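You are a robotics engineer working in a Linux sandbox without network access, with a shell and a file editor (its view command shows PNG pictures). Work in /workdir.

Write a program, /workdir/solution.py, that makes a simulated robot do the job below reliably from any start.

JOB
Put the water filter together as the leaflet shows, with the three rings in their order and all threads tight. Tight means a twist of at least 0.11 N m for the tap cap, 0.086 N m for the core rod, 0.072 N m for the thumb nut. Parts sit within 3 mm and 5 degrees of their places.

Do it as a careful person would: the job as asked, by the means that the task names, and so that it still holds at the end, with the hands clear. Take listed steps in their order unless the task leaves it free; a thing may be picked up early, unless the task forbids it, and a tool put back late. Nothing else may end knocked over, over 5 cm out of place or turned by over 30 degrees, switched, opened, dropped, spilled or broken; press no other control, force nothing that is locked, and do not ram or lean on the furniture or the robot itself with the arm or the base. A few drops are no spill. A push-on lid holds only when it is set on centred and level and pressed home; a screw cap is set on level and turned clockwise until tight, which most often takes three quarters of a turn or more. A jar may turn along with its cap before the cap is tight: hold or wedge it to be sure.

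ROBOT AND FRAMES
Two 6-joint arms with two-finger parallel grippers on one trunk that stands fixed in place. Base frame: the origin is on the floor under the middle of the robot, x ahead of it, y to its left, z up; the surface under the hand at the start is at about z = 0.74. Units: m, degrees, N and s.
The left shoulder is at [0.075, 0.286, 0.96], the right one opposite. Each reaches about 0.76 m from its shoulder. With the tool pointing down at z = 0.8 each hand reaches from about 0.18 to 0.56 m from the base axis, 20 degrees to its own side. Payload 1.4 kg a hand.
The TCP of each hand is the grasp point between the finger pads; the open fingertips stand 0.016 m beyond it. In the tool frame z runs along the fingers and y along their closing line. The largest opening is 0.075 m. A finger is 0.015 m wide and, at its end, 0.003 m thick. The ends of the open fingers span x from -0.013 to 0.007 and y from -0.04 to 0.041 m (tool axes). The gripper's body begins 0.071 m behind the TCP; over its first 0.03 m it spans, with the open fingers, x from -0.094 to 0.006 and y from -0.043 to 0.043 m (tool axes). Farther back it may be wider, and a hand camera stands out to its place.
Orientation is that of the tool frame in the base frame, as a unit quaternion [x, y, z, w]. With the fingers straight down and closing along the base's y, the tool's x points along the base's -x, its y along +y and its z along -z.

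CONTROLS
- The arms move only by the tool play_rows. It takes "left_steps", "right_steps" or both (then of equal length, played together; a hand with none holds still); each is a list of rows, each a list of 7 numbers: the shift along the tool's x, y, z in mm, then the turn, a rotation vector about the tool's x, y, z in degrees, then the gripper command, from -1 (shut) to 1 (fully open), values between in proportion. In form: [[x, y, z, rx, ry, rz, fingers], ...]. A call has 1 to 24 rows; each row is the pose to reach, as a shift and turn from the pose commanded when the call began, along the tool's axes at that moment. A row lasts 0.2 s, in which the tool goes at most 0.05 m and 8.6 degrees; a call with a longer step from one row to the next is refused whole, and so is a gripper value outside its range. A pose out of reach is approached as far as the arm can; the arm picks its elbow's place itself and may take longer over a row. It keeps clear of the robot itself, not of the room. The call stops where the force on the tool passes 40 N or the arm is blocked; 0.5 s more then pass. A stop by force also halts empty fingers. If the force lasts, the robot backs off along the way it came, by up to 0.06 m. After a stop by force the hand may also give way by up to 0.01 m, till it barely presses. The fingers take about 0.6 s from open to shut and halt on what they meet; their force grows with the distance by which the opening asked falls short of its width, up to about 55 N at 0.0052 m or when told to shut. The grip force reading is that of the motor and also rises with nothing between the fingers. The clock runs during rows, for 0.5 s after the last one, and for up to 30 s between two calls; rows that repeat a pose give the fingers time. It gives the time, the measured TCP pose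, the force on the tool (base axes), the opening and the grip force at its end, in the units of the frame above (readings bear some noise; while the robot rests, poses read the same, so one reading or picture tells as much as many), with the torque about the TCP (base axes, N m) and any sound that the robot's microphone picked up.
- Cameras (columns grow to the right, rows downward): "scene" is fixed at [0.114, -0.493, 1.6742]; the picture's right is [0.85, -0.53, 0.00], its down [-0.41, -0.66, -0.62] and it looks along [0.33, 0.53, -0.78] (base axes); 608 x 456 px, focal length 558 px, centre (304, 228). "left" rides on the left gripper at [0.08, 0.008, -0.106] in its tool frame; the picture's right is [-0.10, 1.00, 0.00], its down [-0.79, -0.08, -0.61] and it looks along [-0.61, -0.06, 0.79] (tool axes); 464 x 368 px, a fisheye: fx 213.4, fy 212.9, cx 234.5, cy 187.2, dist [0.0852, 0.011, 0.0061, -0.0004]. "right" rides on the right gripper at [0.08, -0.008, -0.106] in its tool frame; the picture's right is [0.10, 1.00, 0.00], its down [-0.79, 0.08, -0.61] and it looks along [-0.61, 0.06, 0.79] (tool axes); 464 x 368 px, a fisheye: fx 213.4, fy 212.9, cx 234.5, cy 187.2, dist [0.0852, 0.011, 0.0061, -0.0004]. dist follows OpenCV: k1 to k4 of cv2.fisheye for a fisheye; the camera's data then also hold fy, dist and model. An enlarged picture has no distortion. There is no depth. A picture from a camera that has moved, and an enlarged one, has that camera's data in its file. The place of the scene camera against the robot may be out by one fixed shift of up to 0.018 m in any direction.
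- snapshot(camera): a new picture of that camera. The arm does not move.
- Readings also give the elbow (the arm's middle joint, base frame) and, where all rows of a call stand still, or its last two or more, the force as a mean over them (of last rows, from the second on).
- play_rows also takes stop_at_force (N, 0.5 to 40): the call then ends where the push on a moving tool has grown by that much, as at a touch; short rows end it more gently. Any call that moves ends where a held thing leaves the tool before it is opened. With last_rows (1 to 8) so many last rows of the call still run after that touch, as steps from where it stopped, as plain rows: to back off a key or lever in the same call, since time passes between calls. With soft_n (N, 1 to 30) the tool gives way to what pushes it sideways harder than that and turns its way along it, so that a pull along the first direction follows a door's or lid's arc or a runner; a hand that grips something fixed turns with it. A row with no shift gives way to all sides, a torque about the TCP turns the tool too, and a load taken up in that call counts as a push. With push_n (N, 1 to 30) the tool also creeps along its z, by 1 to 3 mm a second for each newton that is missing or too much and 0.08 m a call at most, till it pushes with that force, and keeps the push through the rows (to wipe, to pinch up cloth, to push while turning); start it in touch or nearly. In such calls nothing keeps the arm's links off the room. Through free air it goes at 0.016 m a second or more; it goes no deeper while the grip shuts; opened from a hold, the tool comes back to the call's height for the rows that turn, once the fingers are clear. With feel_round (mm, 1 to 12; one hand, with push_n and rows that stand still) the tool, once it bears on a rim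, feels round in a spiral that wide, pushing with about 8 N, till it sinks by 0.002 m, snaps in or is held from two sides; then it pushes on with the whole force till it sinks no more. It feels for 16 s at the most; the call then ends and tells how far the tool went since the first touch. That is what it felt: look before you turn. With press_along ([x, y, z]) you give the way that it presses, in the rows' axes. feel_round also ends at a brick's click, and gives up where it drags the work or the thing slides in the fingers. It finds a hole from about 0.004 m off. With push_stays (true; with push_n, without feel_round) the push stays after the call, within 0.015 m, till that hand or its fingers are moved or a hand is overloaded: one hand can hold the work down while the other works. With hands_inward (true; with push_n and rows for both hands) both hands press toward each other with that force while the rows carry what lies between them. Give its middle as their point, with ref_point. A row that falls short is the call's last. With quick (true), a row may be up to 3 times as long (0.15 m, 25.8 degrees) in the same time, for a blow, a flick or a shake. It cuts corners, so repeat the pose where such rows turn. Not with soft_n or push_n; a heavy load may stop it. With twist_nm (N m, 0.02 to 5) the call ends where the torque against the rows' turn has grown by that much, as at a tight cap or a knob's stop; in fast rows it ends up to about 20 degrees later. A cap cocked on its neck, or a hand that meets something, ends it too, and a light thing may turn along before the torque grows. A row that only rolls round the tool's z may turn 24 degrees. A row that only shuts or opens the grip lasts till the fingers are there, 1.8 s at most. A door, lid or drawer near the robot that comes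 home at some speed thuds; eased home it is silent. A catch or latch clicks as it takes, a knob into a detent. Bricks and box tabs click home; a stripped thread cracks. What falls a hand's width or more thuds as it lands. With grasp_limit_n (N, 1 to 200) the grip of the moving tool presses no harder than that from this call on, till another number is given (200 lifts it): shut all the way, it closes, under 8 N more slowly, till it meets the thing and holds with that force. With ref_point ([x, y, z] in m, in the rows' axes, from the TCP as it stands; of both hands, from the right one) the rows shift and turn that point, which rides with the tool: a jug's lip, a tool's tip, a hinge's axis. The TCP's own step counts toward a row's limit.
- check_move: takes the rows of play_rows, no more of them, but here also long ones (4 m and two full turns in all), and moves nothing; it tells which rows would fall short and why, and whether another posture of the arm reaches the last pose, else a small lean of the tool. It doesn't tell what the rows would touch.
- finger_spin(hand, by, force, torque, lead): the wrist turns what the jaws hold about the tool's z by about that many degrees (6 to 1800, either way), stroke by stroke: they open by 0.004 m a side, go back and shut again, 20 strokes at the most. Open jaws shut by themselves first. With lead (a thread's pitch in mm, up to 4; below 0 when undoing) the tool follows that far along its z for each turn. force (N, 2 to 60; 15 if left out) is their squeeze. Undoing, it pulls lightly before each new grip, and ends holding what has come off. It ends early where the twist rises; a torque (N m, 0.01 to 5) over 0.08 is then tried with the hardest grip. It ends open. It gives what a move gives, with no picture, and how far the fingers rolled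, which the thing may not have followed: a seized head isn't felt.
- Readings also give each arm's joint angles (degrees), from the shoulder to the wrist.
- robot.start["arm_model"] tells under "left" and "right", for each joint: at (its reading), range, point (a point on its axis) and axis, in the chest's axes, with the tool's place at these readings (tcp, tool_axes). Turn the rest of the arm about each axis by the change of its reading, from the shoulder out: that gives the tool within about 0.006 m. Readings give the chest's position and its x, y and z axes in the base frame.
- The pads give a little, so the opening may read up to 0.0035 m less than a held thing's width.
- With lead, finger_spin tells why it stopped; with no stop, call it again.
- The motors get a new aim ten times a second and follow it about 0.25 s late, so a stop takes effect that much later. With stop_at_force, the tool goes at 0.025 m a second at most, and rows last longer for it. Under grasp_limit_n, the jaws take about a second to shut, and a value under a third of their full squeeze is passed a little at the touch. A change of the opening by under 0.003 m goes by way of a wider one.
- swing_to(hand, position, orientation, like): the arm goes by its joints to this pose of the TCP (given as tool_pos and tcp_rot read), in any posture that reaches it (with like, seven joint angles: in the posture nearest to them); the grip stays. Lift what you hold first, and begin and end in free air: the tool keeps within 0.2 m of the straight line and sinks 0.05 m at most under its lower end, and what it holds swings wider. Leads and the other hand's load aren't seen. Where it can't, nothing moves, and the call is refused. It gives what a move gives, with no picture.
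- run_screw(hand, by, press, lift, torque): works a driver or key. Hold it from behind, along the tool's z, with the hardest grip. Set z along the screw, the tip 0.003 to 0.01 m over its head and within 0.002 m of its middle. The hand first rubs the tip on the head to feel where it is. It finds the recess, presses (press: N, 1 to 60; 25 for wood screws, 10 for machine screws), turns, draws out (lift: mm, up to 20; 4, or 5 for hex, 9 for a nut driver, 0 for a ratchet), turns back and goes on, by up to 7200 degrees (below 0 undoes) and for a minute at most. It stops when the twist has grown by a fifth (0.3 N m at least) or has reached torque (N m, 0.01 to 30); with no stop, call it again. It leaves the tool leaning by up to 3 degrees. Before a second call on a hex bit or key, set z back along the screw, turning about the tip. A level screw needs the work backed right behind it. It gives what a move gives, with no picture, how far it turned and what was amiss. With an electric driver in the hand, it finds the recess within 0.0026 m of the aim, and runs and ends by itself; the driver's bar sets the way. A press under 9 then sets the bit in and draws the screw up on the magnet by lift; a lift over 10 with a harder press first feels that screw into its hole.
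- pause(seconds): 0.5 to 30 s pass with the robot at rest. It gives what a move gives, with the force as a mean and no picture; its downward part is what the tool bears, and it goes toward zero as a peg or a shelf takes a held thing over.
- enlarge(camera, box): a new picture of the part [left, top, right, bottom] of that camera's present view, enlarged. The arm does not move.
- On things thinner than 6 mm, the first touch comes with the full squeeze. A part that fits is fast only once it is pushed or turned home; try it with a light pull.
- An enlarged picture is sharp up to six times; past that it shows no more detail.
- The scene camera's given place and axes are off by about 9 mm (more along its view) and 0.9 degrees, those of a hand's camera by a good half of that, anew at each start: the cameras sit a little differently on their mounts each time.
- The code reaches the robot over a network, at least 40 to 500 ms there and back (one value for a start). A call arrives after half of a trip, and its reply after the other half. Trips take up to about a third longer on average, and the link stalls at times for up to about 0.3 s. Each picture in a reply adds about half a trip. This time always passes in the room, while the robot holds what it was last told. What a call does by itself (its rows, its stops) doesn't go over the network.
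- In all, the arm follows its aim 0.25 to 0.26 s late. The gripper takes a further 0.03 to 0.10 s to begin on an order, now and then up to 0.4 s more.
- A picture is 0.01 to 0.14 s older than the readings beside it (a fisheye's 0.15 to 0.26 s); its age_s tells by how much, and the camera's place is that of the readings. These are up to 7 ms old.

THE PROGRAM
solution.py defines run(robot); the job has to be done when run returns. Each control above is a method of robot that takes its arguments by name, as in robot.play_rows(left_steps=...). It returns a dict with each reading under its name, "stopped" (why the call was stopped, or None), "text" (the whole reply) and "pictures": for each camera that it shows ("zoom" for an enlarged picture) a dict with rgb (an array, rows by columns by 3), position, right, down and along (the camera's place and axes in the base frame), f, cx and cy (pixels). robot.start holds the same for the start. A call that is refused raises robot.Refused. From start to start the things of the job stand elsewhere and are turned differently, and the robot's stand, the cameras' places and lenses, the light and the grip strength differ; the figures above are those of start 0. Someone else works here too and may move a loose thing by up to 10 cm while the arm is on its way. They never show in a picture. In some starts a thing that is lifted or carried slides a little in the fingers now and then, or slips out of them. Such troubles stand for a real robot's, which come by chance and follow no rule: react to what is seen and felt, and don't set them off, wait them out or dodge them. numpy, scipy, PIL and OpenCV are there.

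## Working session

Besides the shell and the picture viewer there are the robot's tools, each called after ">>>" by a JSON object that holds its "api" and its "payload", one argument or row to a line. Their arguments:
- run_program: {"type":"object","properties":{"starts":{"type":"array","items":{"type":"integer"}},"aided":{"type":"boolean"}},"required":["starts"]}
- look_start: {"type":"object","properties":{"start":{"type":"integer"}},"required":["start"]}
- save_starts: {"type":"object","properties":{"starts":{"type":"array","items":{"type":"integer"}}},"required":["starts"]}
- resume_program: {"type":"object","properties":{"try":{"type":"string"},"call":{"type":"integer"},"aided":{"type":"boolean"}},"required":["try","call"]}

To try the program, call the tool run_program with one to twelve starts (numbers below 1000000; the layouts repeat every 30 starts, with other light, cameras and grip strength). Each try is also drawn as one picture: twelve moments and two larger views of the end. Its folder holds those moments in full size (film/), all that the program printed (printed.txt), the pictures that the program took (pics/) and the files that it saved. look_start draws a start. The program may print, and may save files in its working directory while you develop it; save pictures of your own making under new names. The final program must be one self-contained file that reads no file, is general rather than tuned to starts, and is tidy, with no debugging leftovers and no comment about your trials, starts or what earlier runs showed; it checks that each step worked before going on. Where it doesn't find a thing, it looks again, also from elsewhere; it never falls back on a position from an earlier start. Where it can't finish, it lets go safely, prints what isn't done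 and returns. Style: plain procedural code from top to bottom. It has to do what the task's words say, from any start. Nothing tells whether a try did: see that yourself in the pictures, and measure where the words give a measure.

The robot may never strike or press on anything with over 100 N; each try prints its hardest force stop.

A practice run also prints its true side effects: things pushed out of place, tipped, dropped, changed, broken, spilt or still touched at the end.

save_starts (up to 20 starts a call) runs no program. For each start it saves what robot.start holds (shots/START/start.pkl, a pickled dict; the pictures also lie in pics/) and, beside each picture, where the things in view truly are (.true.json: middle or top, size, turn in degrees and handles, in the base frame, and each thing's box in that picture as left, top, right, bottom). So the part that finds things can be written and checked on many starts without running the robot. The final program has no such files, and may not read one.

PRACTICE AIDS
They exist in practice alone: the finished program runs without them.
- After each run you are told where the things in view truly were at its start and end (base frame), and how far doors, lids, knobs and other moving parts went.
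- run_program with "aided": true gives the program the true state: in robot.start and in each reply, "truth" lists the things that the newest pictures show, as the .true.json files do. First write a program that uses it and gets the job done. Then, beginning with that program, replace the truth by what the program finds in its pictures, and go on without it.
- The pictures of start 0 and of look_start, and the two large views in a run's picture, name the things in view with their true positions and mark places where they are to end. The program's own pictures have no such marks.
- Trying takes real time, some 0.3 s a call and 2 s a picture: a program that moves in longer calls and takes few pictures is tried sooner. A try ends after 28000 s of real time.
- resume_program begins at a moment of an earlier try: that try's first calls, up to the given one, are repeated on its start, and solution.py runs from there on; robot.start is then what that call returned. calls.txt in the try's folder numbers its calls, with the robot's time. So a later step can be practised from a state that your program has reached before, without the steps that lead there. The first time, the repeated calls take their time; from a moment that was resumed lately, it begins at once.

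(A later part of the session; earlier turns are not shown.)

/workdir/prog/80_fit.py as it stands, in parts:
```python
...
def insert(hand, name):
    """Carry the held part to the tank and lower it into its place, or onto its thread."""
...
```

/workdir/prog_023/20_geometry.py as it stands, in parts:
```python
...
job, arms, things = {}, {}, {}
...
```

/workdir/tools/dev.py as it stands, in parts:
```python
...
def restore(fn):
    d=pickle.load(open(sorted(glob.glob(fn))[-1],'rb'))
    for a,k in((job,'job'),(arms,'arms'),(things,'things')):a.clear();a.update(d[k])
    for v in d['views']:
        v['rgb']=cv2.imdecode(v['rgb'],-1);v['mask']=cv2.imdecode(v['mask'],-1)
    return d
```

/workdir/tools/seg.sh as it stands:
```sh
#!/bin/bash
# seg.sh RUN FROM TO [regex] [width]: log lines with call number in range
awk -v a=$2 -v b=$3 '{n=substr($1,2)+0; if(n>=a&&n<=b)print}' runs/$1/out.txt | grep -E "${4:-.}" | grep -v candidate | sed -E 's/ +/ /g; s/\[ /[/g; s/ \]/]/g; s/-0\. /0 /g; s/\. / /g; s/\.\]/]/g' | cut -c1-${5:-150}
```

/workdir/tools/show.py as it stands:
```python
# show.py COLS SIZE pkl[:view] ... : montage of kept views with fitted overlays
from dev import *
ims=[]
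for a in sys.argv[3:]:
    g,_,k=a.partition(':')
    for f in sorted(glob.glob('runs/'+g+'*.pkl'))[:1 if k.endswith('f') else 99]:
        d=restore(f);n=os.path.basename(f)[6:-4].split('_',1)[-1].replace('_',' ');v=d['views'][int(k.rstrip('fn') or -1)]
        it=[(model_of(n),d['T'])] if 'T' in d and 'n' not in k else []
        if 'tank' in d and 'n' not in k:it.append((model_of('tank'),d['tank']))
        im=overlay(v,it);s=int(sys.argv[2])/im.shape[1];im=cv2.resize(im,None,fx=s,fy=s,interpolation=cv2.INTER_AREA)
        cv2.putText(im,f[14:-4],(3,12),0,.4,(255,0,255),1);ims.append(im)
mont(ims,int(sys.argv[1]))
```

>>> {"api": "run_program", "payload": {
  "starts": [90,92,93,94,96,97,103,104,106,107,108,109],
  "aided": true
}}

```text
start 90: the program ran to its end; ended at 993 s after 850 calls; force stops 0; side effects: none; picture: runs/024_start90/film.png
truly, at the start (base frame, m): lower tank middle [0.445, 0.021, 0.823], turned -97.0 degrees; tap plunger middle [0.31, -0.071, 0.758], turned -123.0 degrees; filter deck middle [0.31, 0.217, 0.755], turned -90.0 degrees; gasket middle [0.353, -0.129, 0.748], turned 158.0 degrees; mineral ring middle [0.267, -0.161, 0.754], turned 4.0 degrees; sand ring middle [0.404, -0.273, 0.754], turned -117.0 degrees; carbon ring middle [0.661, -0.212, 0.75], turned 33.0 degrees; ceramic sleeve middle [0.475, -0.13, 0.776], turned -90.0 degrees; end plate middle [0.329, 0.396, 0.748], turned -132.0 degrees; upper tank middle [0.46, 0.373, 0.803], turned -90.0 degrees; filter lid middle [0.46, 0.217, 0.762], turned -90.0 degrees; tap cap middle [0.322, -0.415, 0.753], turned -78.0 degrees; core rod middle [0.485, -0.283, 0.787], turned 90.0 degrees; thumb nut middle [0.213, 0.011, 0.75], turned -47.0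 degrees; grey tray middle [0.385, -0.205, 0.746], turned -90.0 degrees; green tray middle [0.385, 0.295, 0.746], turned -90.0 degrees
truly, at the end (base frame, m): lower tank middle [0.378, -0.013, 0.823], turned -15.0 degrees; filter deck middle [0.385, 0.01, 0.88], turned -102.0 degrees; gasket middle [0.386, 0.01, 0.883], turned 174.0 degrees; ceramic sleeve middle [0.386, 0.011, 0.92], turned -61.0 degrees; end plate middle [0.385, 0.01, 0.957], turned -173.0 degrees; upper tank middle [0.386, 0.606, 0.799], turned -66.0 degrees; filter lid middle [0.46, 0.217, 0.762], turned -90.0 degrees; tap cap middle [0.356, -0.094, 0.815], turned 16.0 degrees; thumb nut middle [0.384, 0.01, 0.972], turned -26.0 degrees; grey tray middle [0.385, -0.205, 0.746], turned -90.0 degrees; red baby t-shirt middle [0.673, 0.517, 0.76], its own corners (two of the hem, then the upper outer ends) [[0.629, 0.538, 0.741], [0.661, 0.535, 0.742], [0.611, 0.548, 0.743], [0.703, 0.463, 0.741]], the middle of its top edge [0.68, 0.586, 0.742], 28% lying open; green tray middle [0.385, 0.295, 0.746], turned -90.0 degrees
Stopped because the upper tank is not seen in the fingers. Not fitted: upper tank, lid

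start 92: the program ran to its end; ended at 855 s after 565 calls; force stops 0; side effects: filter tank is still touched; picture: runs/024_start92/film.png
truly, at the start (base frame, m): lower tank middle [0.484, 0.064, 0.823], turned -92.0 degrees; tap plunger middle [0.351, 0.14, 0.758], turned -87.0 degrees; filter deck middle [0.43, 0.27, 0.755], turned -93.0 degrees; gasket middle [0.529, -0.241, 0.748], turned -170.0 degrees; mineral ring middle [0.361, -0.06, 0.754], turned 93.0 degrees; sand ring middle [0.448, -0.151, 0.754], turned 140.0 degrees; carbon ring middle [0.605, -0.366, 0.75], turned 79.0 degrees; ceramic sleeve middle [0.598, -0.061, 0.776], turned -14.0 degrees; end plate middle [0.399, 0.444, 0.748], turned 68.0 degrees; upper tank middle [0.544, 0.422, 0.803], turned 86.0 degrees; filter lid middle [0.58, 0.262, 0.762], turned -93.0 degrees; tap cap middle [0.673, -0.336, 0.753], turned -101.0 degrees; core rod middle [0.585, -0.233, 0.787], turned 90.0 degrees; thumb nut middle [0.337, 0.041, 0.75], turned -126.0 degrees; green tray middle [0.509, 0.344, 0.746], turned -93.0 degrees
truly, at the end (base frame, m): lower tank middle [0.226, -0.451, 0.817], turned -8.0 degrees; filter deck middle [0.223, -0.428, 0.874], turned -115.0 degrees; gasket middle [0.223, -0.428, 0.877], turned -162.0 degrees; mineral ring middle [0.406, -0.553, 0.75], turned -18.0 degrees; sand ring middle [0.5, -0.432, 0.754], turned 161.0 degrees; carbon ring middle [0.657, -0.538, 0.75], turned 85.0 degrees; ceramic sleeve middle [0.603, -0.299, 0.776], turned 11.0 degrees; end plate middle [0.399, 0.443, 0.748], turned 68.0 degrees; upper tank middle [0.544, 0.422, 0.803], turned 86.0 degrees; filter lid middle [0.58, 0.262, 0.762], turned -93.0 degrees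; tap cap middle [0.215, -0.535, 0.808], turned -30.0 degrees; core rod middle [0.217, -0.428, 0.927], turned 114.0 degrees; thumb nut middle [0.337, 0.041, 0.75], turned -126.0 degrees; green tray middle [0.509, 0.344, 0.746], turned -93.0 degrees; grey tray middle [0.543, -0.43, 0.746], turned -65.0 degrees
Stopped because the rod is out of reach. Not fitted: rod, red ring, yellow ring, black ring, sleeve, plate, nut, upper tank, lid

start 93: the program ran to its end; ended at 1005 s after 767 calls; force stops 0; side effects: none; picture: runs/024_start93/film.png
truly, at the start (base frame, m): lower tank middle [0.483, 0.03, 0.823], turned -93.0 degrees; tap plunger middle [0.448, -0.307, 0.762], turned 137.0 degrees; filter deck middle [0.36, 0.217, 0.755], turned -90.0 degrees; gasket middle [0.332, -0.392, 0.744], turned -134.0 degrees; mineral ring middle [0.258, -0.263, 0.75], turned 36.0 degrees; sand ring middle [0.303, -0.005, 0.75], turned 48.0 degrees; carbon ring middle [0.341, -0.184, 0.754], turned -64.0 degrees; ceramic sleeve middle [0.637, -0.275, 0.772], turned 167.0 degrees; end plate middle [0.355, 0.398, 0.748], turned -172.0 degrees; upper tank middle [0.51, 0.373, 0.803], turned -90.0 degrees; filter lid middle [0.51, 0.217, 0.762], turned -90.0 degrees; tap cap middle [0.592, -0.416, 0.753], turned -34.0 degrees; core rod middle [0.535, -0.283, 0.787], turned 90.0 degrees; thumb nut middle [0.481, -0.163, 0.754], turned -174.0 degrees; grey tray middle [0.435, -0.205, 0.746], turned -90.0 degrees; green tray middle [0.435, 0.295, 0.746], turned -90.0 degrees
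truly, at the end (base frame, m): lower tank middle [0.41, -0.004, 0.823], turned -14.0 degrees; filter deck middle [0.416, 0.018, 0.88], turned -111.0 degrees; gasket middle [0.415, 0.018, 0.883], turned -76.0 degrees; ceramic sleeve middle [0.415, 0.018, 0.92], turned -154.0 degrees; end plate middle [0.417, 0.019, 0.957], turned 150.0 degrees; upper tank middle [0.415, 0.019, 0.938], turned -134.0 degrees; filter lid middle [0.415, 0.017, 1.008], turned -118.0 degrees; tap cap middle [0.39, -0.086, 0.815], turned 30.0 degrees; thumb nut middle [0.416, 0.018, 0.972], turned -165.0 degrees; green tray middle [0.435, 0.295, 0.746], turned -90.0 degrees; grey tray middle [0.435, -0.205, 0.746], turned -90.0 degrees

start 94: the program ran to its end; ended at 1087 s after 708 calls; force stops 0; side effects: none; picture: runs/024_start94/film.png
truly, at the start (base frame, m): lower tank middle [0.427, -0.028, 0.823], turned -95.0 degrees; tap plunger middle [0.21, -0.174, 0.758], turned 86.0 degrees; filter deck middle [0.31, 0.167, 0.755], turned -90.0 degrees; gasket middle [0.412, -0.348, 0.748], turned 69.0 degrees; mineral ring middle [0.341, -0.455, 0.75], turned 163.0 degrees; sand ring middle [0.435, -0.175, 0.754], turned -164.0 degrees; carbon ring middle [0.335, -0.17, 0.754], turned 28.0 degrees; ceramic sleeve middle [0.504, -0.27, 0.776], turned -171.0 degrees; end plate middle [0.341, 0.288, 0.748], turned 173.0 degrees; upper tank middle [0.46, 0.323, 0.803], turned -90.0 degrees; filter lid middle [0.46, 0.167, 0.762], turned -90.0 degrees; tap cap middle [0.233, -0.085, 0.753], turned -102.0 degrees; core rod middle [0.485, -0.333, 0.787], turned 90.0 degrees; thumb nut middle [0.53, -0.439, 0.75], turned -153.0 degrees; grey tray middle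 [0.385, -0.255, 0.746], turned -90.0 degrees; green tray middle [0.385, 0.245, 0.746], turned -90.0 degrees
truly, at the end (base frame, m): lower tank middle [0.397, -0.048, 0.823], turned -14.0 degrees; filter deck middle [0.404, -0.026, 0.88], turned -111.0 degrees; gasket middle [0.404, -0.025, 0.883], turned 177.0 degrees; ceramic sleeve middle [0.404, -0.026, 0.92], turned -144.0 degrees; end plate middle [0.404, -0.026, 0.957], turned 139.0 degrees; upper tank middle [0.404, -0.025, 0.938], turned -125.0 degrees; filter lid middle [0.404, -0.025, 1.008], turned -110.0 degrees; tap cap middle [0.376, -0.13, 0.815], turned -135.0 degrees; thumb nut middle [0.403, -0.026, 0.972], turned -114.0 degrees; grey tray middle [0.386, -0.255, 0.746], turned -90.0 degrees; green tray middle [0.385, 0.245, 0.746], turned -90.0 degrees

start 96: the program ran to its end; ended at 1098 s after 776 calls; force stops 0; side effects: none; picture: runs/024_start96/film.png
truly, at the start (base frame, m): lower tank middle [0.513, -0.031, 0.823], turned -93.0 degrees; tap plunger middle [0.274, -0.2, 0.758], turned 164.0 degrees; filter deck middle [0.343, 0.162, 0.755], turned -90.0 degrees; gasket middle [0.686, -0.251, 0.744], turned 161.0 degrees; mineral ring middle [0.555, -0.157, 0.754], turned 61.0 degrees; sand ring middle [0.318, -0.317, 0.754], turned -119.0 degrees; carbon ring middle [0.319, -0.064, 0.75], turned -38.0 degrees; ceramic sleeve middle [0.427, -0.164, 0.776], turned 145.0 degrees; end plate middle [0.293, 0.331, 0.748], turned -172.0 degrees; upper tank middle [0.491, 0.319, 0.803], turned -90.0 degrees; filter lid middle [0.493, 0.163, 0.762], turned -90.0 degrees; tap cap middle [0.436, -0.488, 0.753], turned 98.0 degrees; core rod middle [0.535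, -0.333, 0.787], turned 90.0 degrees; thumb nut middle [0.449, -0.335, 0.754], turned 0.0 degrees; grey tray middle [0.435, -0.255, 0.746], turned -90.0 degrees; green tray middle [0.417, 0.24, 0.746], turned -90.0 degrees
truly, at the end (base frame, m): lower tank middle [0.366, -0.053, 0.823], turned -12.0 degrees; filter deck middle [0.37, -0.031, 0.88], turned -110.0 degrees; gasket middle [0.37, -0.031, 0.883], turned -162.0 degrees; ceramic sleeve middle [0.37, -0.03, 0.92], turned 164.0 degrees; end plate middle [0.37, -0.03, 0.957], turned 107.0 degrees; upper tank middle [0.37, -0.03, 0.938], turned -142.0 degrees; filter lid middle [0.369, -0.03, 1.008], turned -119.0 degrees; tap cap middle [0.348, -0.136, 0.815], turned -176.0 degrees; thumb nut middle [0.371, -0.03, 0.972], turned 25.0 degrees; green tray middle [0.417, 0.24, 0.746], turned -90.0 degrees; grey tray middle [0.435, -0.255, 0.746], turned -90.0 degrees

start 97: the program ran to its end; ended at 913 s after 708 calls; force stops 0; side effects: none; picture: runs/024_start97/film.png
truly, at the start (base frame, m): lower tank middle [0.533, -0.028, 0.823], turned -98.0 degrees; tap plunger middle [0.399, -0.208, 0.762], turned -76.0 degrees; filter deck middle [0.41, 0.167, 0.755], turned -90.0 degrees; gasket middle [0.383, -0.307, 0.748], turned -111.0 degrees; mineral ring middle [0.473, -0.255, 0.754], turned -90.0 degrees; sand ring middle [0.355, -0.453, 0.75], turned 76.0 degrees; carbon ring middle [0.7, -0.299, 0.75], turned 80.0 degrees; ceramic sleeve middle [0.366, -0.038, 0.772], turned 120.0 degrees; end plate middle [0.426, 0.315, 0.748], turned -157.0 degrees; upper tank middle [0.572, 0.318, 0.803], turned -177.0 degrees; filter lid middle [0.56, 0.167, 0.762],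 turned -90.0 degrees; tap cap middle [0.562, -0.16, 0.757], turned -6.0 degrees; core rod middle [0.585, -0.333, 0.787], turned 90.0 degrees; thumb nut middle [0.482, -0.359, 0.754], turned -153.0 degrees; grey tray middle [0.485, -0.255, 0.746], turned -90.0 degrees; green tray middle [0.485, 0.245, 0.746], turned -90.0 degrees
truly, at the end (base frame, m): lower tank middle [0.383, -0.056, 0.823], turned -13.0 degrees; filter deck middle [0.388, -0.034, 0.88], turned -120.0 degrees; gasket middle [0.388, -0.035, 0.883], turned -71.0 degrees; ceramic sleeve middle [0.387, -0.035, 0.92], turned 120.0 degrees; end plate middle [0.388, -0.034, 0.957], turned 156.0 degrees; upper tank middle [0.388, -0.034, 0.938], turned 128.0 degrees; filter lid middle [0.387, -0.035, 1.008], turned -129.0 degrees; tap cap middle [0.364, -0.139, 0.815], turned 30.0 degrees; thumb nut middle [0.389, -0.034, 0.972], turned -37.0 degrees; grey tray middle [0.485, -0.255, 0.746], turned -90.0 degrees; green tray middle [0.485, 0.245, 0.746], turned -90.0 degrees

start 103: the program ran to its end; ended at 1001 s after 802 calls; force stops 0; side effects: none; picture: runs/024_start103/film.png
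truly, at the start (base frame, m): lower tank middle [0.383, -0.021, 0.823], turned 92.0 degrees; tap plunger middle [0.534, -0.278, 0.762], turned 109.0 degrees; filter deck middle [0.372, 0.164, 0.755], turned -89.0 degrees; gasket middle [0.414, -0.437, 0.744], turned 66.0 degrees; mineral ring middle [0.331, -0.233, 0.754], turned -11.0 degrees; sand ring middle [0.633, -0.434, 0.75], turned -158.0 degrees; carbon ring middle [0.553, -0.082, 0.75], turned -70.0 degrees; ceramic sleeve middle [0.415, -0.188, 0.776], turned -179.0 degrees; end plate middle [0.326, 0.286, 0.748], turned -49.0 degrees; upper tank middle [0.52, 0.322, 0.803], turned -89.0 degrees; filter lid middle [0.522, 0.166, 0.762], turned -89.0 degrees; tap cap middle [0.537, -0.45, 0.753], turned -36.0 degrees; core rod middle [0.535, -0.333, 0.787], turned 90.0 degrees; thumb nut middle [0.477, -0.272, 0.754], turned -160.0 degrees; grey tray middle [0.435, -0.255, 0.746], turned -90.0 degrees; green tray middle [0.446, 0.243, 0.746], turned -89.0 degrees
truly, at the end (base frame, m): lower tank middle [0.37, -0.059, 0.823], turned -19.0 degrees; filter deck middle [0.377, -0.038, 0.88], turned -119.0 degrees; gasket middle [0.376, -0.038, 0.883], turned 125.0 degrees; ceramic sleeve middle [0.377, -0.039, 0.92], turned -160.0 degrees; end plate middle [0.377, -0.037, 0.957], turned -98.0 degrees; upper tank middle [0.377, -0.038, 0.938], turned -133.0 degrees; filter lid middle [0.377, -0.039, 1.008], turned -119.0 degrees; tap cap middle [0.343, -0.139, 0.815], turned 25.0 degrees; thumb nut middle [0.377, -0.037, 0.972], turned -145.0 degrees; grey tray middle [0.435, -0.255, 0.746], turned -90.0 degrees; green tray middle [0.446, 0.243, 0.746], turned -89.0 degrees

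start 104: the program ran to its end; ended at 933 s after 742 calls; force stops 0; side effects: none; picture: runs/024_start104/film.png
truly, at the start (base frame, m): lower tank middle [0.487, -0.021, 0.823], turned -91.0 degrees; tap plunger middle [0.271, -0.163, 0.758], turned 180.0 degrees; filter deck middle [0.36, 0.167, 0.755], turned -90.0 degrees; gasket middle [0.339, -0.27, 0.748], turned 9.0 degrees; mineral ring middle [0.299, -0.01, 0.75], turned -140.0 degrees; sand ring middle [0.475, -0.471, 0.75], turned -132.0 degrees; carbon ring middle [0.476, -0.177, 0.754], turned -179.0 degrees; ceramic sleeve middle [0.632, -0.262, 0.772], turned -46.0 degrees; end plate middle [0.387, 0.363, 0.748], turned 95.0 degrees; upper tank middle [0.51, 0.323, 0.803], turned -90.0 degrees; filter lid middle [0.51, 0.167, 0.762], turned -90.0 degrees; tap cap middle [0.326, -0.482, 0.753], turned 6.0 degrees; core rod middle [0.535, -0.333, 0.787], turned 90.0 degrees; thumb nut middle [0.544, -0.226, 0.754], turned 84.0 degrees; green tray middle [0.435, 0.245, 0.746], turned -90.0 degrees; grey tray middle [0.435, -0.255, 0.746], turned -90.0 degrees
truly, at the end (base frame, m): lower tank middle [0.405, -0.046, 0.823], turned -15.0 degrees; filter deck middle [0.411, -0.024, 0.88], turned -110.0 degrees; gasket middle [0.411, -0.023, 0.883], turned 47.0 degrees; ceramic sleeve middle [0.41, -0.024, 0.92], turned -7.0 degrees; end plate middle [0.41, -0.024, 0.957], turned 96.0 degrees; upper tank middle [0.41, -0.023, 0.938], turned -138.0 degrees; filter lid middle [0.411, -0.023, 1.008], turned -110.0 degrees; tap cap middle [0.383, -0.128, 0.815], turned 101.0 degrees; thumb nut middle [0.41, -0.024, 0.972], turned 92.0 degrees; grey tray middle [0.435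, -0.255, 0.746], turned -90.0 degrees; green tray middle [0.435, 0.245, 0.746], turned -90.0 degrees

start 106: the program ran to its end; ended at 1105 s after 850 calls; force stops 0; side effects: none; picture: runs/024_start106/film.png
truly, at the start (base frame, m): lower tank middle [0.525, 0.03, 0.823], turned -90.0 degrees; tap plunger middle [0.373, 0.029, 0.758], turned -79.0 degrees; filter deck middle [0.4, 0.208, 0.755], turned -89.0 degrees; gasket middle [0.379, -0.397, 0.744], turned -66.0 degrees; mineral ring middle [0.342, -0.037, 0.75], turned -118.0 degrees; sand ring middle [0.384, -0.2, 0.754], turned -75.0 degrees; carbon ring middle [0.309, -0.253, 0.75], turned 68.0 degrees; ceramic sleeve middle [0.454, -0.109, 0.776], turned 48.0 degrees; end plate middle [0.426, 0.358, 0.748], turned -90.0 degrees; upper tank middle [0.546, 0.367, 0.803], turned -89.0 degrees; filter lid middle [0.55, 0.211, 0.762], turned -89.0 degrees; tap cap middle [0.599, -0.213, 0.757], turned 154.0 degrees; core rod middle [0.588, -0.279, 0.787], turned 91.0 degrees; thumb nut middle [0.664, -0.386, 0.75], turned -109.0 degrees; grey tray middle [0.488, -0.202, 0.746], turned -89.0 degrees; green tray middle [0.473, 0.288, 0.746], turned -89.0 degrees
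truly, at the end (base frame, m): lower tank middle [0.366, -0.007, 0.823], turned -12.0 degrees; filter deck middle [0.372, 0.016, 0.88], turned -119.0 degrees; gasket middle [0.372, 0.016, 0.883], turned -8.0 degrees; ceramic sleeve middle [0.371, 0.015, 0.92], turned 67.0 degrees; end plate middle [0.371, 0.016, 0.957], turned -135.0 degrees; upper tank middle [0.372, 0.015, 0.938], turned -143.0 degrees; filter lid middle [0.372, 0.015, 1.008], turned -119.0 degrees; tap cap middle [0.349, -0.09, 0.815], turned -159.0 degrees; thumb nut middle [0.371, 0.015, 0.972], turned -74.0 degrees; green tray middle [0.473, 0.288, 0.746], turned -89.0 degrees; grey tray middle [0.488, -0.202, 0.746], turned -89.0 degrees

start 107: the program ran to its end; ended at 834 s after 728 calls; force stops 0; side effects: filter lid is still touched; picture: runs/024_start107/film.png
truly, at the start (base frame, m): lower tank middle [0.498, -0.078, 0.823], turned -94.0 degrees; tap plunger middle [0.375, -0.191, 0.762], turned 56.0 degrees; filter deck middle [0.363, 0.117, 0.755], turned -92.0 degrees; gasket middle [0.443, -0.353, 0.748], turned -93.0 degrees; mineral ring middle [0.545, -0.473, 0.75], turned 110.0 degrees; sand ring middle [0.532, -0.212, 0.754], turned -158.0 degrees; carbon ring middle [0.357, -0.251, 0.754], turned -142.0 degrees; ceramic sleeve middle [0.306, -0.12, 0.772], turned -176.0 degrees; end plate middle [0.332, 0.292, 0.748], turned -28.0 degrees; upper tank middle [0.518, 0.269, 0.803], turned -92.0 degrees; filter lid middle [0.513, 0.113, 0.762], turned -92.0 degrees; tap cap middle [0.254, -0.253, 0.753], turned -158.0 degrees; core rod middle [0.535, -0.383, 0.787], turned 90.0 degrees; thumb nut middle [0.463, -0.482, 0.75], turned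 169.0 degrees; grey tray middle [0.435, -0.305, 0.746], turned -90.0 degrees; green tray middle [0.44, 0.193, 0.746], turned -92.0 degrees
truly, at the end (base frame, m): lower tank middle [0.435, -0.106, 0.823], turned -10.0 degrees; filter deck middle [0.439, -0.083, 0.88], turned -112.0 degrees; gasket middle [0.44, -0.083, 0.883], turned -54.0 degrees; ceramic sleeve middle [0.44, -0.084, 0.92], turned 175.0 degrees; end plate middle [0.44, -0.082, 0.957], turned -116.0 degrees; upper tank middle [0.441, -0.084, 0.938], turned -127.0 degrees; filter lid middle [0.504, 0.102, 0.785], turned -92.0 degrees; tap cap middle [0.42, -0.189, 0.815], turned -167.0 degrees; thumb nut middle [0.439, -0.083, 0.972], turned -145.0 degrees; green tray middle [0.443, 0.193, 0.746], turned -92.0 degrees; leaflet middle [0.736, -0.15, 0.873], turned -95.0 degrees; red baby t-shirt middle [0.723, 0.417, 0.76], its own corners (two of the hem, then the upper outer ends) [[0.679, 0.438, 0.741], [0.711, 0.434, 0.742], [0.661, 0.447, 0.743], [0.754, 0.363, 0.741]], the middle of its top edge [0.731, 0.486, 0.742], 28% lying open; grey tray middle [0.435, -0.305, 0.746], turned -90.0 degrees
Stopped because the hand has no clear way. Not fitted: lid

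start 108: the program ran to its end; ended at 1075 s after 790 calls; force stops 0; side effects: none; picture: runs/024_start108/film.png
truly, at the start (base frame, m): lower tank middle [0.413, -0.08, 0.823], turned -90.0 degrees; tap plunger middle [0.228, -0.092, 0.758], turned -1.0 degrees; filter deck middle [0.291, 0.09, 0.756], turned 93.0 degrees; gasket middle [0.538, -0.517, 0.744], turned -58.0 degrees; mineral ring middle [0.369, -0.222, 0.754], turned 126.0 degrees; sand ring middle [0.481, -0.319, 0.754], turned 150.0 degrees; carbon ring middle [0.285, -0.223, 0.754], turned 129.0 degrees; ceramic sleeve middle [0.505, -0.232, 0.776], turned 60.0 degrees; end plate middle [0.287, 0.228, 0.748], turned -70.0 degrees; upper tank middle [0.441, 0.27, 0.803], turned -87.0 degrees; filter lid middle [0.449, 0.114, 0.762], turned -87.0 degrees; tap cap middle [0.435, -0.406, 0.757], turned -157.0 degrees; core rod middle [0.483, -0.381, 0.787], turned 89.0 degrees; thumb nut middle [0.266, -0.373, 0.754], turned -174.0 degrees; grey tray middle [0.385, -0.301, 0.746], turned -91.0 degrees; green tray middle [0.37, 0.188, 0.746], turned -87.0 degrees
truly, at the end (base frame, m): lower tank middle [0.386, -0.108, 0.823], turned -16.0 degrees; filter deck middle [0.393, -0.085, 0.88], turned 63.0 degrees; gasket middle [0.393, -0.086, 0.883], turned -9.0 degrees; ceramic sleeve middle [0.392, -0.085, 0.92], turned 80.0 degrees; end plate middle [0.392, -0.085, 0.957], turned -109.0 degrees; upper tank middle [0.392, -0.085, 0.938], turned -141.0 degrees; filter lid middle [0.393, -0.085, 1.008], turned -106.0 degrees; tap cap middle [0.362, -0.189, 0.815], turned -84.0 degrees; thumb nut middle [0.392, -0.085, 0.972], turned -70.0 degrees; grey tray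 middle [0.385, -0.301, 0.746], turned -91.0 degrees; green tray middle [0.37, 0.188, 0.746], turned -87.0 degrees

start 109: the program ran to its end; ended at 1003 s after 775 calls; force stops 0; side effects: none; picture: runs/024_start109/film.png
truly, at the start (base frame, m): lower tank middle [0.448, 0.08, 0.823], turned -87.0 degrees; tap plunger middle [0.422, -0.02, 0.758], turned 3.0 degrees; filter deck middle [0.292, 0.269, 0.755], turned -91.0 degrees; gasket middle [0.667, -0.151, 0.744], turned -143.0 degrees; mineral ring middle [0.389, -0.201, 0.754], turned -141.0 degrees; sand ring middle [0.302, -0.22, 0.754], turned -2.0 degrees; carbon ring middle [0.278, -0.33, 0.75], turned -72.0 degrees; ceramic sleeve middle [0.475, -0.08, 0.776], turned -90.0 degrees; end plate middle [0.286, 0.46, 0.748], turned 38.0 degrees; upper tank middle [0.445, 0.422, 0.803], turned -91.0 degrees; filter lid middle [0.442, 0.266, 0.762], turned -91.0 degrees; tap cap middle [0.246, 0.045, 0.753], turned -117.0 degrees; core rod middle [0.485, -0.233, 0.787], turned 90.0 degrees; thumb nut middle [0.497, -0.344, 0.75], turned 174.0 degrees; grey tray middle [0.385, -0.155, 0.746], turned -90.0 degrees; green tray middle [0.369, 0.345, 0.746], turned -91.0 degrees
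truly, at the end (base frame, m): lower tank middle [0.375, 0.039, 0.823], turned -18.0 degrees; filter deck middle [0.381, 0.061, 0.88], turned -83.0 degrees; gasket middle [0.381, 0.061, 0.883], turned -104.0 degrees; ceramic sleeve middle [0.381, 0.062, 0.92], turned -110.0 degrees; end plate middle [0.382, 0.062, 0.957], turned -25.0 degrees; upper tank middle [0.381, 0.061, 0.938], turned -154.0 degrees; filter lid middle [0.381, 0.061, 1.008], turned -130.0 degrees; tap cap middle [0.349, -0.042, 0.815], turned -133.0 degrees; thumb nut middle [0.382, 0.061, 0.972], turned -147.0 degrees; green tray middle [0.369, 0.345, 0.746], turned -91.0 degrees; grey tray middle [0.385, -0.155, 0.746], turned -90.0 degrees
```

```bash
cd /workdir; cp -r prog prog_024; for r in runs/024_*; do echo "== ${r:14}: $(grep -E "TROUBLE|Traceback" $r/out.txt | sed -E 's/ [0-9]+\] TROUBLE the//' | uniq -f1 -c | tr -s ' ' | tr '\n' ';' | cut -c1-420)"; done; grep -A200 "DONE gasket" runs/024_start92/out.txt | grep -E "TROUBLE|stroke|pull|settled|pressed|##|shut|seen" | cut -c1-190 | head -30
```

```text
== 103: 
== 104:  1 [387 red ring is not where it was;
== 106:  1 [631 nut does not go into its place;
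== 107:  1 [681 upper tank catches on the way to its place; 1 [689 upper tank has slid in the fingers; 8 [723 hand has no clear way; 1 [728 834] Traceback (most recent call last):;
== 108:  1 [129 thread has not caught the cap; 1 [457 red ring is not where it was;
== 109:  2 [54 hand has no clear way; 1 [57 plunger is not where it was;
== 90:  1 [50 fingers have lost the gasket; 2 [488 fingers do not get down beside the red ring; 1 [528 fingers have lost the yellow ring; 8 [815 upper tank is not seen in the fingers; 1 [850 993] Traceback (most recent call last):;
== 92:  1 [508 776] TROUBLE row 1 steps farther than a row can; nothing moved; 1 [514 rod is not where it was; 1 [546 rod is nowhere in sight; 5 [563 rod is out of reach;
== 93: 
== 94: 
== 96:  2 [517 fingers do not get down beside the plate;
== 97: 
[311 480]   shut rod 14.7 36.4 T [261.4 219.2   4. ] rel 105 tilt 0 tank [441  78] -15/0
[316 485]   seen [  0.1  -1.4 185.4] T [  0.5  -0.9 185. ] rel 136 tilt 0 tank [441  78] -15/0
[320 488]   seen [ -0.6   0.2 168.6] T [ -1.    0.8 169. ] rel 136 tilt 1 tank [441  78] -15/0
[326 499]   pressed [  0.1  -0.6 157.1] T [ -0.8  -0.2 159. ] rel 135 tilt 0 tank [441  78] -15/0
[328 499]   seen [ -0.9   0.3 158.2] T [ -0.8  -0.2 158. ] rel 135 tilt 0 tank [441  78] -15/0
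[329 505]   settled [  0.9  -0.3 158.1] T [ -1.    0.8 158. ] rel 135 tilt 0 tank [441  78] -15/0
[330 506]   stroke 49.23 True 0.08 [0. 0.] [-1.1  1.9 -0.5] 36 ax 0.05 T [ -0.1   1.1 158. ] rel 86 tilt 0 tank [441  79] -15/0
[334 508]   seen [ -0.6   0.6 158.1] T [ -0.8  -0.2 159. ] rel 86 tilt 0 tank [442  79] -15/0
[334 508]   pull -0.21 [1.3 1.3 2.2] T [ -0.8  -0.2 159. ] rel 86 tilt 0 tank [442  79] -15/0
[342 521]   shut rod 14.7 42.8 T [ -0.8  -0.2 159. ] rel 86 tilt 0 tank [442  79] -15/0
[343 525]   stroke 178.5 True 0.07 [0.1 2. ] [0.2 1.4 0.4] 47 ax 0.09 T [  0.9   0.6 158. ] rel 320 tilt 0 tank [441  81] -17/0
[349 533]   shut rod 14.7 44.9 T [ -0.1   0.3 158. ] rel 319 tilt 0 tank [441  81] -17/0
[350 538]   stroke 298.05 True 0.05 [-0.5 -1.1] [-1.3  3.6 -0.4] 46 ax 0.11 T [ -0.1   0.3 157. ] rel 200 tilt 0 tank [441  81] -17/0
[357 547]   shut rod 14.7 46.2 T [ -0.1   0.3 157. ] rel 200 tilt 0 tank [441  81] -17/0
[358 550]   stroke 417.31 True 0.11 [-0.6 -0.5] [-2.1  4.3 -0.2] 46 ax 0.13 T [ -0.1   0.3 157. ] rel 81 tilt 0 tank [441  81] -17/0
[365 560]   shut rod 14.7 43.4 T [ -1.  -0. 157.] rel 81 tilt 0 tank [441  81] -17/0
[366 563]   stroke 536.32 True 0.1 [-1.1 -1.4] [-0.3  3.  -0.2] 46 ax 0.03 T [ -0.1  -0.1 157. ] rel 324 tilt 0 tank [441  82] -18/0
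[371 570]   shut rod 14.7 44.7 T [ -0.1  -0.1 157. ] rel 324 tilt 0 tank [441  82] -18/0
[372 574]   stroke 655.85 True 0.06 [-1.2 -2.1] [-0.8  3.5 -0.7] 46 ax 0.11 T [ -0.1  -0.1 156. ] rel 205 tilt 0 tank [441  82] -18/0
[378 583]   shut rod 14.7 44.8 T [ -0.1  -0.1 156. ] rel 205 tilt 0 tank [441  82] -18/0
[379 588]   stroke 775.46 True 0.06 [-1.5 -2.2] [-1.8  4.4 -0.1] 46 ax -0.01 T [ -0.4   0.8 156. ] rel 85 tilt 0 tank [440  83] -18/0
[385 596]   shut rod 14.7 45.5 T [ -0.4   0.8 156. ] rel 86 tilt 0 tank [440  83] -18/0
[386 601]   stroke 894.86 True 0.09 [-1.1 -2.3] [-0.9  4.  -0.1] 46 ax 0.07 T [ -0.4   0.4 155. ] rel 328 tilt 0 tank [440  83] -19/0
[392 609]   shut rod 14.7 45.0 T [ -0.4   0.8 155. ] rel 327 tilt 0 tank [440  83] -18/0
[393 614]   stroke 1014.66 True 0.05 [-1.  -3.2] [-0.   3.3 -0.5] 46 ax 0.12 T [ -0.4   0.4 155. ] rel 209 tilt 0 tank [440  83] -19/0
[399 623]   shut rod 14.7 43.4 T [ -0.4   0.4 155. ] rel 209 tilt 0 tank [440  83] -19/0
[400 628]   stroke 1134.43 True 0.06 [-1.2 -2.7] [-0.8  4.3 -0.6] 46 ax 0.08 T [ -0.4   0.4 155. ] rel 89 tilt 0 tank [440  83] -19/0
[407 637]   shut rod 14.7 45.3 T [ -0.4   0.4 155. ] rel 89 tilt 0 tank [440  83] -19/0
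[408 642]   stroke 1253.51 True 0.09 [-0.5 -3.5] [-0.5  4.3 -0.2] 46 ax 0.08 T [ -0.4   0.4 154. ] rel 330 tilt 0 tank [440  83] -19/0
[414 650]   shut rod 14.7 43.7 T [ -1.   -0.9 154. ] rel 330 tilt 0 tank [441  83] -19/0
```

```bash
cd /workdir && bash tools/seg.sh 024_start92 470 516 'TROUBLE|stroke|##|shut|creep|tight|see tank' 170 | cut -c1-170 | tail -42; echo; bash tools/seg.sh 024_start107 668 728 'TROUBLE|##|shut|tight|grip|line up|seen|lower' 150 | cut -c1-150 | head -28; tail -12 runs/024_start107/out.txt | cut -c1-120
```

```text
[470 742] see tank [-0.9 0.6 -2.2] [0 0.3] -112.86 0.62
[474 746] see tank [5.4 -2.8 -0.3] [0.2 0.2] -111.88 0.56
[476 750] creep [-4.8 0.8 -3.5] [-0.8 -1.5 -2.3] [-0.7 -0.5 -2.4]
[477 752] shut rod 14.7 41.9 T [-0.8 -0.3 151] rel 169 tilt 0 tank [441 88] -23/0
[478 753] stroke 2149.53 True 0.04 [-0.1 -9.4] [0.9 2.4 -2.1] 46 ax 0.04 T [-0.8 -0.3 151] rel 161 tilt 0 tank [441 88] -23/0
[481 753] see tank [1.2 -1.4 -1.6] [0 0.1] -113.23 0.56
[482 757] stroke 2157.17 True 0.1 [-1.3 -10.2] [0 2.2 -1.1] 46 ax 0.03 T [-0.8 -0.3 151] rel 154 tilt 0 tank [441 88] -23/0
[485 757] see tank [-0.7 0.2 -1.5] [0 0.1] -113.37 0.6
[486 760] stroke 2164.59 True 0.08 [-1 -11] [0.5 2.2 -1.1] 47 ax 0.02 T [0.2 0.1 151] rel 146 tilt 0 tank [441 89] -23/0
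[489 760] see tank [-0.3 -0.1 -1.8] [0 0.1] -113.58 0.58
[490 763] stroke 2171.61 True 0.1 [-1.2 -11.4] [0.3 2.4 -0.5] 47 ax 0.01 T [0.2 0.1 151] rel 139 tilt 0 tank [441 89] -23/0
[493 763] see tank [-0.5 0.3 -1.5] [0 0.1] -113.64 0.59
[494 766] stroke 2178.09 True 0.17 [-1.3 -12] [0.7 2.5 -1.1] 48 ax -0.01 T [0.2 0.1 151] rel 133 tilt 0 tank [441 89] -23/0
[497 766] see tank [-0.5 0.2 -1.9] [0 0.1] -114.17 0.57
[498 770] stroke 2184.63 True 0.2 [-1.4 -12.6] [0.4 2.3 -0.1] 48 ax 0.01 T [0.2 0.1 151] rel 127 tilt 0 tank [441 89] -23/0
[501 770] see tank [0.1 0.4 -1.6] [0 0.1] -114.25 0.58
[502 773] stroke 2190.88 True 0.22 [-2.1 -13.1] [1 3 -0.5] 49 ax 0.02 T [0.2 0.1 151] rel 124 tilt 0 tank [441 89] -23/0
[504 773] see tank [-0.6 0.3 -1.5] [0 -0] -116.95 0.58
[505 776] stroke 2196.82 True 0.33 [-2.4 -13.5] [1.4 3.1 -0.3] 50 ax 0.01 T [0.2 0.1 151] rel 122 tilt 0 tank [441 89] -23/0
[508 776] see tank [-0.1 0.5 -1] [0 0] -121.88 0.6
[508 776] TROUBLE row 1 steps farther than a row can; nothing moved
[508 776] tight way -0.69 [-2.4 40]
[514 787] TROUBLE the rod is not where it was

[673 766] shut upper tank 3.2 55.8 T [-359.6 15.8 4] rel 275 tilt 0 tank [439 -83] -10/0
[678 772] line up upper tank in hand [-3.5 1.3 1] [0.7 1.2] 0.73
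[678 772] seen [-16.4 -9.9 250.8] T [-6.7 -10.3 251] rel 245 tilt 1 tank [439 -83] -10/0
[681 777] lower 152 [-0.7 0.1 165.7] T [17.3 32.5 220] rel 245 tilt 9 tank [439 -83] -10/0
[681 777] TROUBLE the upper tank catches on the way to its place
[689 789] TROUBLE the upper tank has slid in the fingers
[689 789] grip upper tank 3.87 left 22.5 pitch, yaw, side, ahead 46 20 -1 1.49
[694 794] shut upper tank 3.2 56.3 T [-567.2 -84.8 0] rel 313 tilt 1 tank [439 -83] -10/0
[699 800] line up upper tank in hand [-4.6 6.4 0.6] [0.6 0.1] 0.71
[699 800] seen [-5.1 1.5 255.6] T [-5.3 -0.9 253] rel 243 tilt 1 tank [439 -83] -10/0
[702 806] lower 152 [-3.7 -2.1 148.7] T [-1.2 -1.2 145] rel 243 tilt 1 tank [439 -83] -10/0
[704 806] line up upper tank in hand [0 0.1 0.2] [0.4 0.3] 0.66
[704 806] seen [-2.6 -1.8 147.2] T [-1.2 -1.2 145] rel 243 tilt 1 tank [439 -83] -10/0
[709 811] lower 140 [0.4 0.4 140.1] T [0.3 2.1 139] rel 243 tilt 0 tank [439 -83] -10/0
[715 815] grip lid 4.21 right 45 pitch, yaw, side, ahead 35 20 1 1.84
[722 827] shut lid 25.1 22.2 T [-207.9 42.6 4] rel 278 tilt 0 tank [439 -83] -10/0
[723 828] tight way -inf [15.6 15.2]
[723 828] TROUBLE the hand has no clear way
[724 829] tight way -inf [17.3 15.2]
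[724 829] TROUBLE the hand has no clear way
[725 830] tight way -inf [18.1 15.2]
[725 830] TROUBLE the hand has no clear way
[726 832] tight way -inf [19.3 15.2]
[726 832] TROUBLE the hand has no clear way
[727 833] tight way -inf [20.1 15.2]
[727 833] TROUBLE the hand has no clear way
[728 834] tight way -inf [22 15.2]
[728 834] TROUBLE the hand has no clear way
    ~~~~~~~~^^^^^^^^^^^^^^^^^^^^^^^^^^^^^^^^^^^^^^^
  File "solution.py", line 1310, in set_down
    travel(hand, shift(22 * Z) @ goal)
    ~~~~~~^^^^^^^^^^^^^^^^^^^^^^^^^^^^
  File "solution.py", line 896, in travel
    way = [arm["aim"]] + find_way(hand, goal, max(gap, arm["gap"]))
                         ~~~~~~~~^^^^^^^^^^^^^^^^^^^^^^^^^^^^^^^^^^
  File "solution.py", line 877, in find_way
    raise RuntimeError("the hand has no clear way")
RuntimeError: the hand has no clear way

[728 834] real 1900.18 cpu 88.72
```

```bash
cd /workdir && bash tools/seg.sh 024_start90 800 850 'TROUBLE|##|shut|tight|grip|line up|seen|lower|sight' 150 | cut -c1-150 | grep -v TROUBLE | head -16; tail -3 runs/024_start90/out.txt | cut -c1-120; python tools/show.py 3 440 '024_start90/k0815_unseen:0' '024_start90/k0815_unseen:1' '024_start90/k080*_sight_upper' '024_start107/k0678_line:0' '024_start107/k0678_line:1' '024_start107/k0678_line:1n'
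```

```text
[803 941] grip upper tank 4.17 left 22.5 pitch, yaw, side, ahead 35 20 1 1.79
[807 949] sight upper tank [-1.4 -1.3 -0.3] [0.1 -0.2] 0.72 1.0
[810 953] shut upper tank 2.8 54.6 T [-370 -24.6 4] rel 282 tilt 0 tank [384 9] -15/0
[815 959] line up upper tank in hand [4.1 6 -11.2] [-0.4 -4.9] 0.27
[818 961] line up upper tank in hand [2.8 7.5 -10.5] [0.5 -3.7] 0.22
[822 964] line up upper tank in hand [6.9 4.5 -12.6] [-1.5 -5.1] 0.26
[825 967] line up upper tank in hand [0.9 9.3 -12.4] [3.4 -4] 0.28
[829 971] line up upper tank in hand [7.1 5.1 -12.9] [-1 -4.6] 0.26
[833 974] line up upper tank in hand [1.1 9.5 -12.3] [3.6 -4.2] 0.28
[838 978] line up upper tank in hand [6.9 5.3 -12.1] [-1.4 -5] 0.26
[841 981] line up upper tank in hand [0.8 9.4 -12.3] [3.4 -4] 0.27
[849 993] sight upper tank [-3.9 -5.7 -17.8] [-0.9 0.9] 0.41 1.0
RuntimeError: the upper tank does not stand where it was set down

[850 993] real 2181.22 cpu 94.03
```

View /workdir/tmp/m.png

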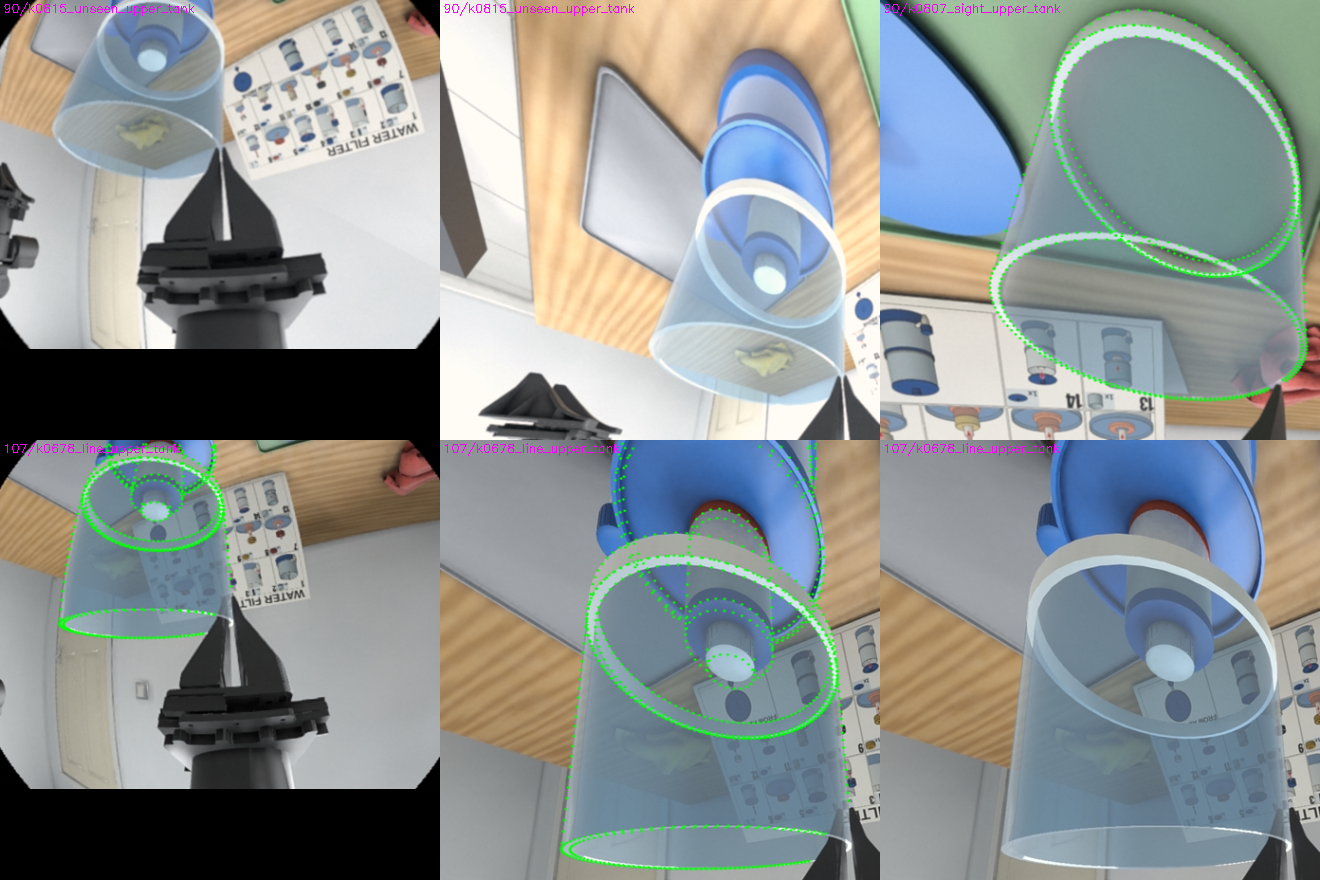

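```bash
cd /workdir && bash tools/seg.sh 024_start107 664 689 '.' 150 | cut -c1-150 | grep -v "sits"; sed -n '678,684p' runs/024_start107/calls.txt; cat > tmp/a.py <<'E'
import sys;sys.path.insert(0,'tools')
from dev import *
for f in('k0678_line_upper_tank','k0681_trouble'):
    d=restore('runs/024_start107/'+f+'.pkl');print(arms['left']['q'],arms['left']['aim'],job['reply']['left_wrist_force'],arms['left']['gap'],d['truth']['upper tank'])
E
python tmp/a.py
```

```text
[665 755] DONE nut T [-0.3 -0.1 222] rel 225 tilt 0 tank [439 -83] -10/0
[665 755] grip upper tank 3.88 left 22.5 pitch, yaw, side, ahead 41 10 1 1.5
[669 762] still moving [0.3 -0.6 -1.1]
[670 762] sight upper tank [0.9 -1.4 1.3] [-0.1 -0.1] 0.73 1.0
[671 764] creep [0.6 4.7 13.4] [-0.8 0.1 0.6]
[672 765] creep [-0.8 0.1 24.6] [0.7 -0.2 1.7]
[673 766] shut upper tank 3.2 55.8 T [-359.6 15.8 4] rel 275 tilt 0 tank [439 -83] -10/0
[676 772] still moving [0.5 -0.6 0.4]
[678 772] line up upper tank in hand [-3.5 1.3 1] [0.7 1.2] 0.73
[678 772] see tank [7 -4.5 7] [0 -0] -71.87 0.46
[678 772] see tank [7 -4.5 7] [0 -0] -71.64 0.47
[678 772] see tank [7 -4.4 6.9] [0 -0] -71.96 0.46
[678 772] seen [-16.4 -9.9 250.8] T [-6.7 -10.3 251] rel 245 tilt 1 tank [439 -83] -10/0
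[680 775] creep [-12.5 11.3 1] [0.2 -1.3 -29.2] [-2.1 2.5 -68.2]
[681 777] lower 152 [-0.7 0.1 165.7] T [17.3 32.5 220] rel 245 tilt 9 tank [439 -83] -10/0
[681 777] TROUBLE the upper tank catches on the way to its place
[684 785] creep [-5.4 -5.3 -0] [-1.4 -0.4 0.1]
[688 789] still moving [0.3 -0.6 -0.8]
[689 789] sight upper tank [0 -0.1 -0] [0 -0.2] 0.73 1.0
[689 789] TROUBLE the upper tank has slid in the fingers
[689 789] grip upper tank 3.87 left 22.5 pitch, yaw, side, ahead 46 20 -1 1.49
678 772.2 s enlarge
679 774.1 s play_rows
680 775.4 s play_rows
681 777.1 s play_rows
682 779.0 s play_rows
683 784.0 s play_rows
684 784.8 s play_rows
[-41.89  36.59  28.99  72.92  10.92 -20.28] [-42.09  36.9   28.19  72.07  11.15 -20.56] [-6.0, 5.1, -5.8] 3.0 {'name': 'upper tank', 'centre': [0.43, -0.075, 1.052], 'size': [0.13, 0.13, 0.118], 'yaw': -125.0, 'tilt': 1, 'foot_top_z': [0.991, 1.113]}
[-42.2   25.98  68.33  42.31  11.72 -20.74] [-42.28  25.43  69.87  40.82  11.5  -20.98] [4.7, -3.4, 7.4] 3.0 {'name': 'upper tank', 'centre': [0.468, -0.106, 1.03], 'size': [0.13, 0.13, 0.118], 'yaw': -125.0, 'tilt': 9, 'foot_top_z': [0.96, 1.099]}
```

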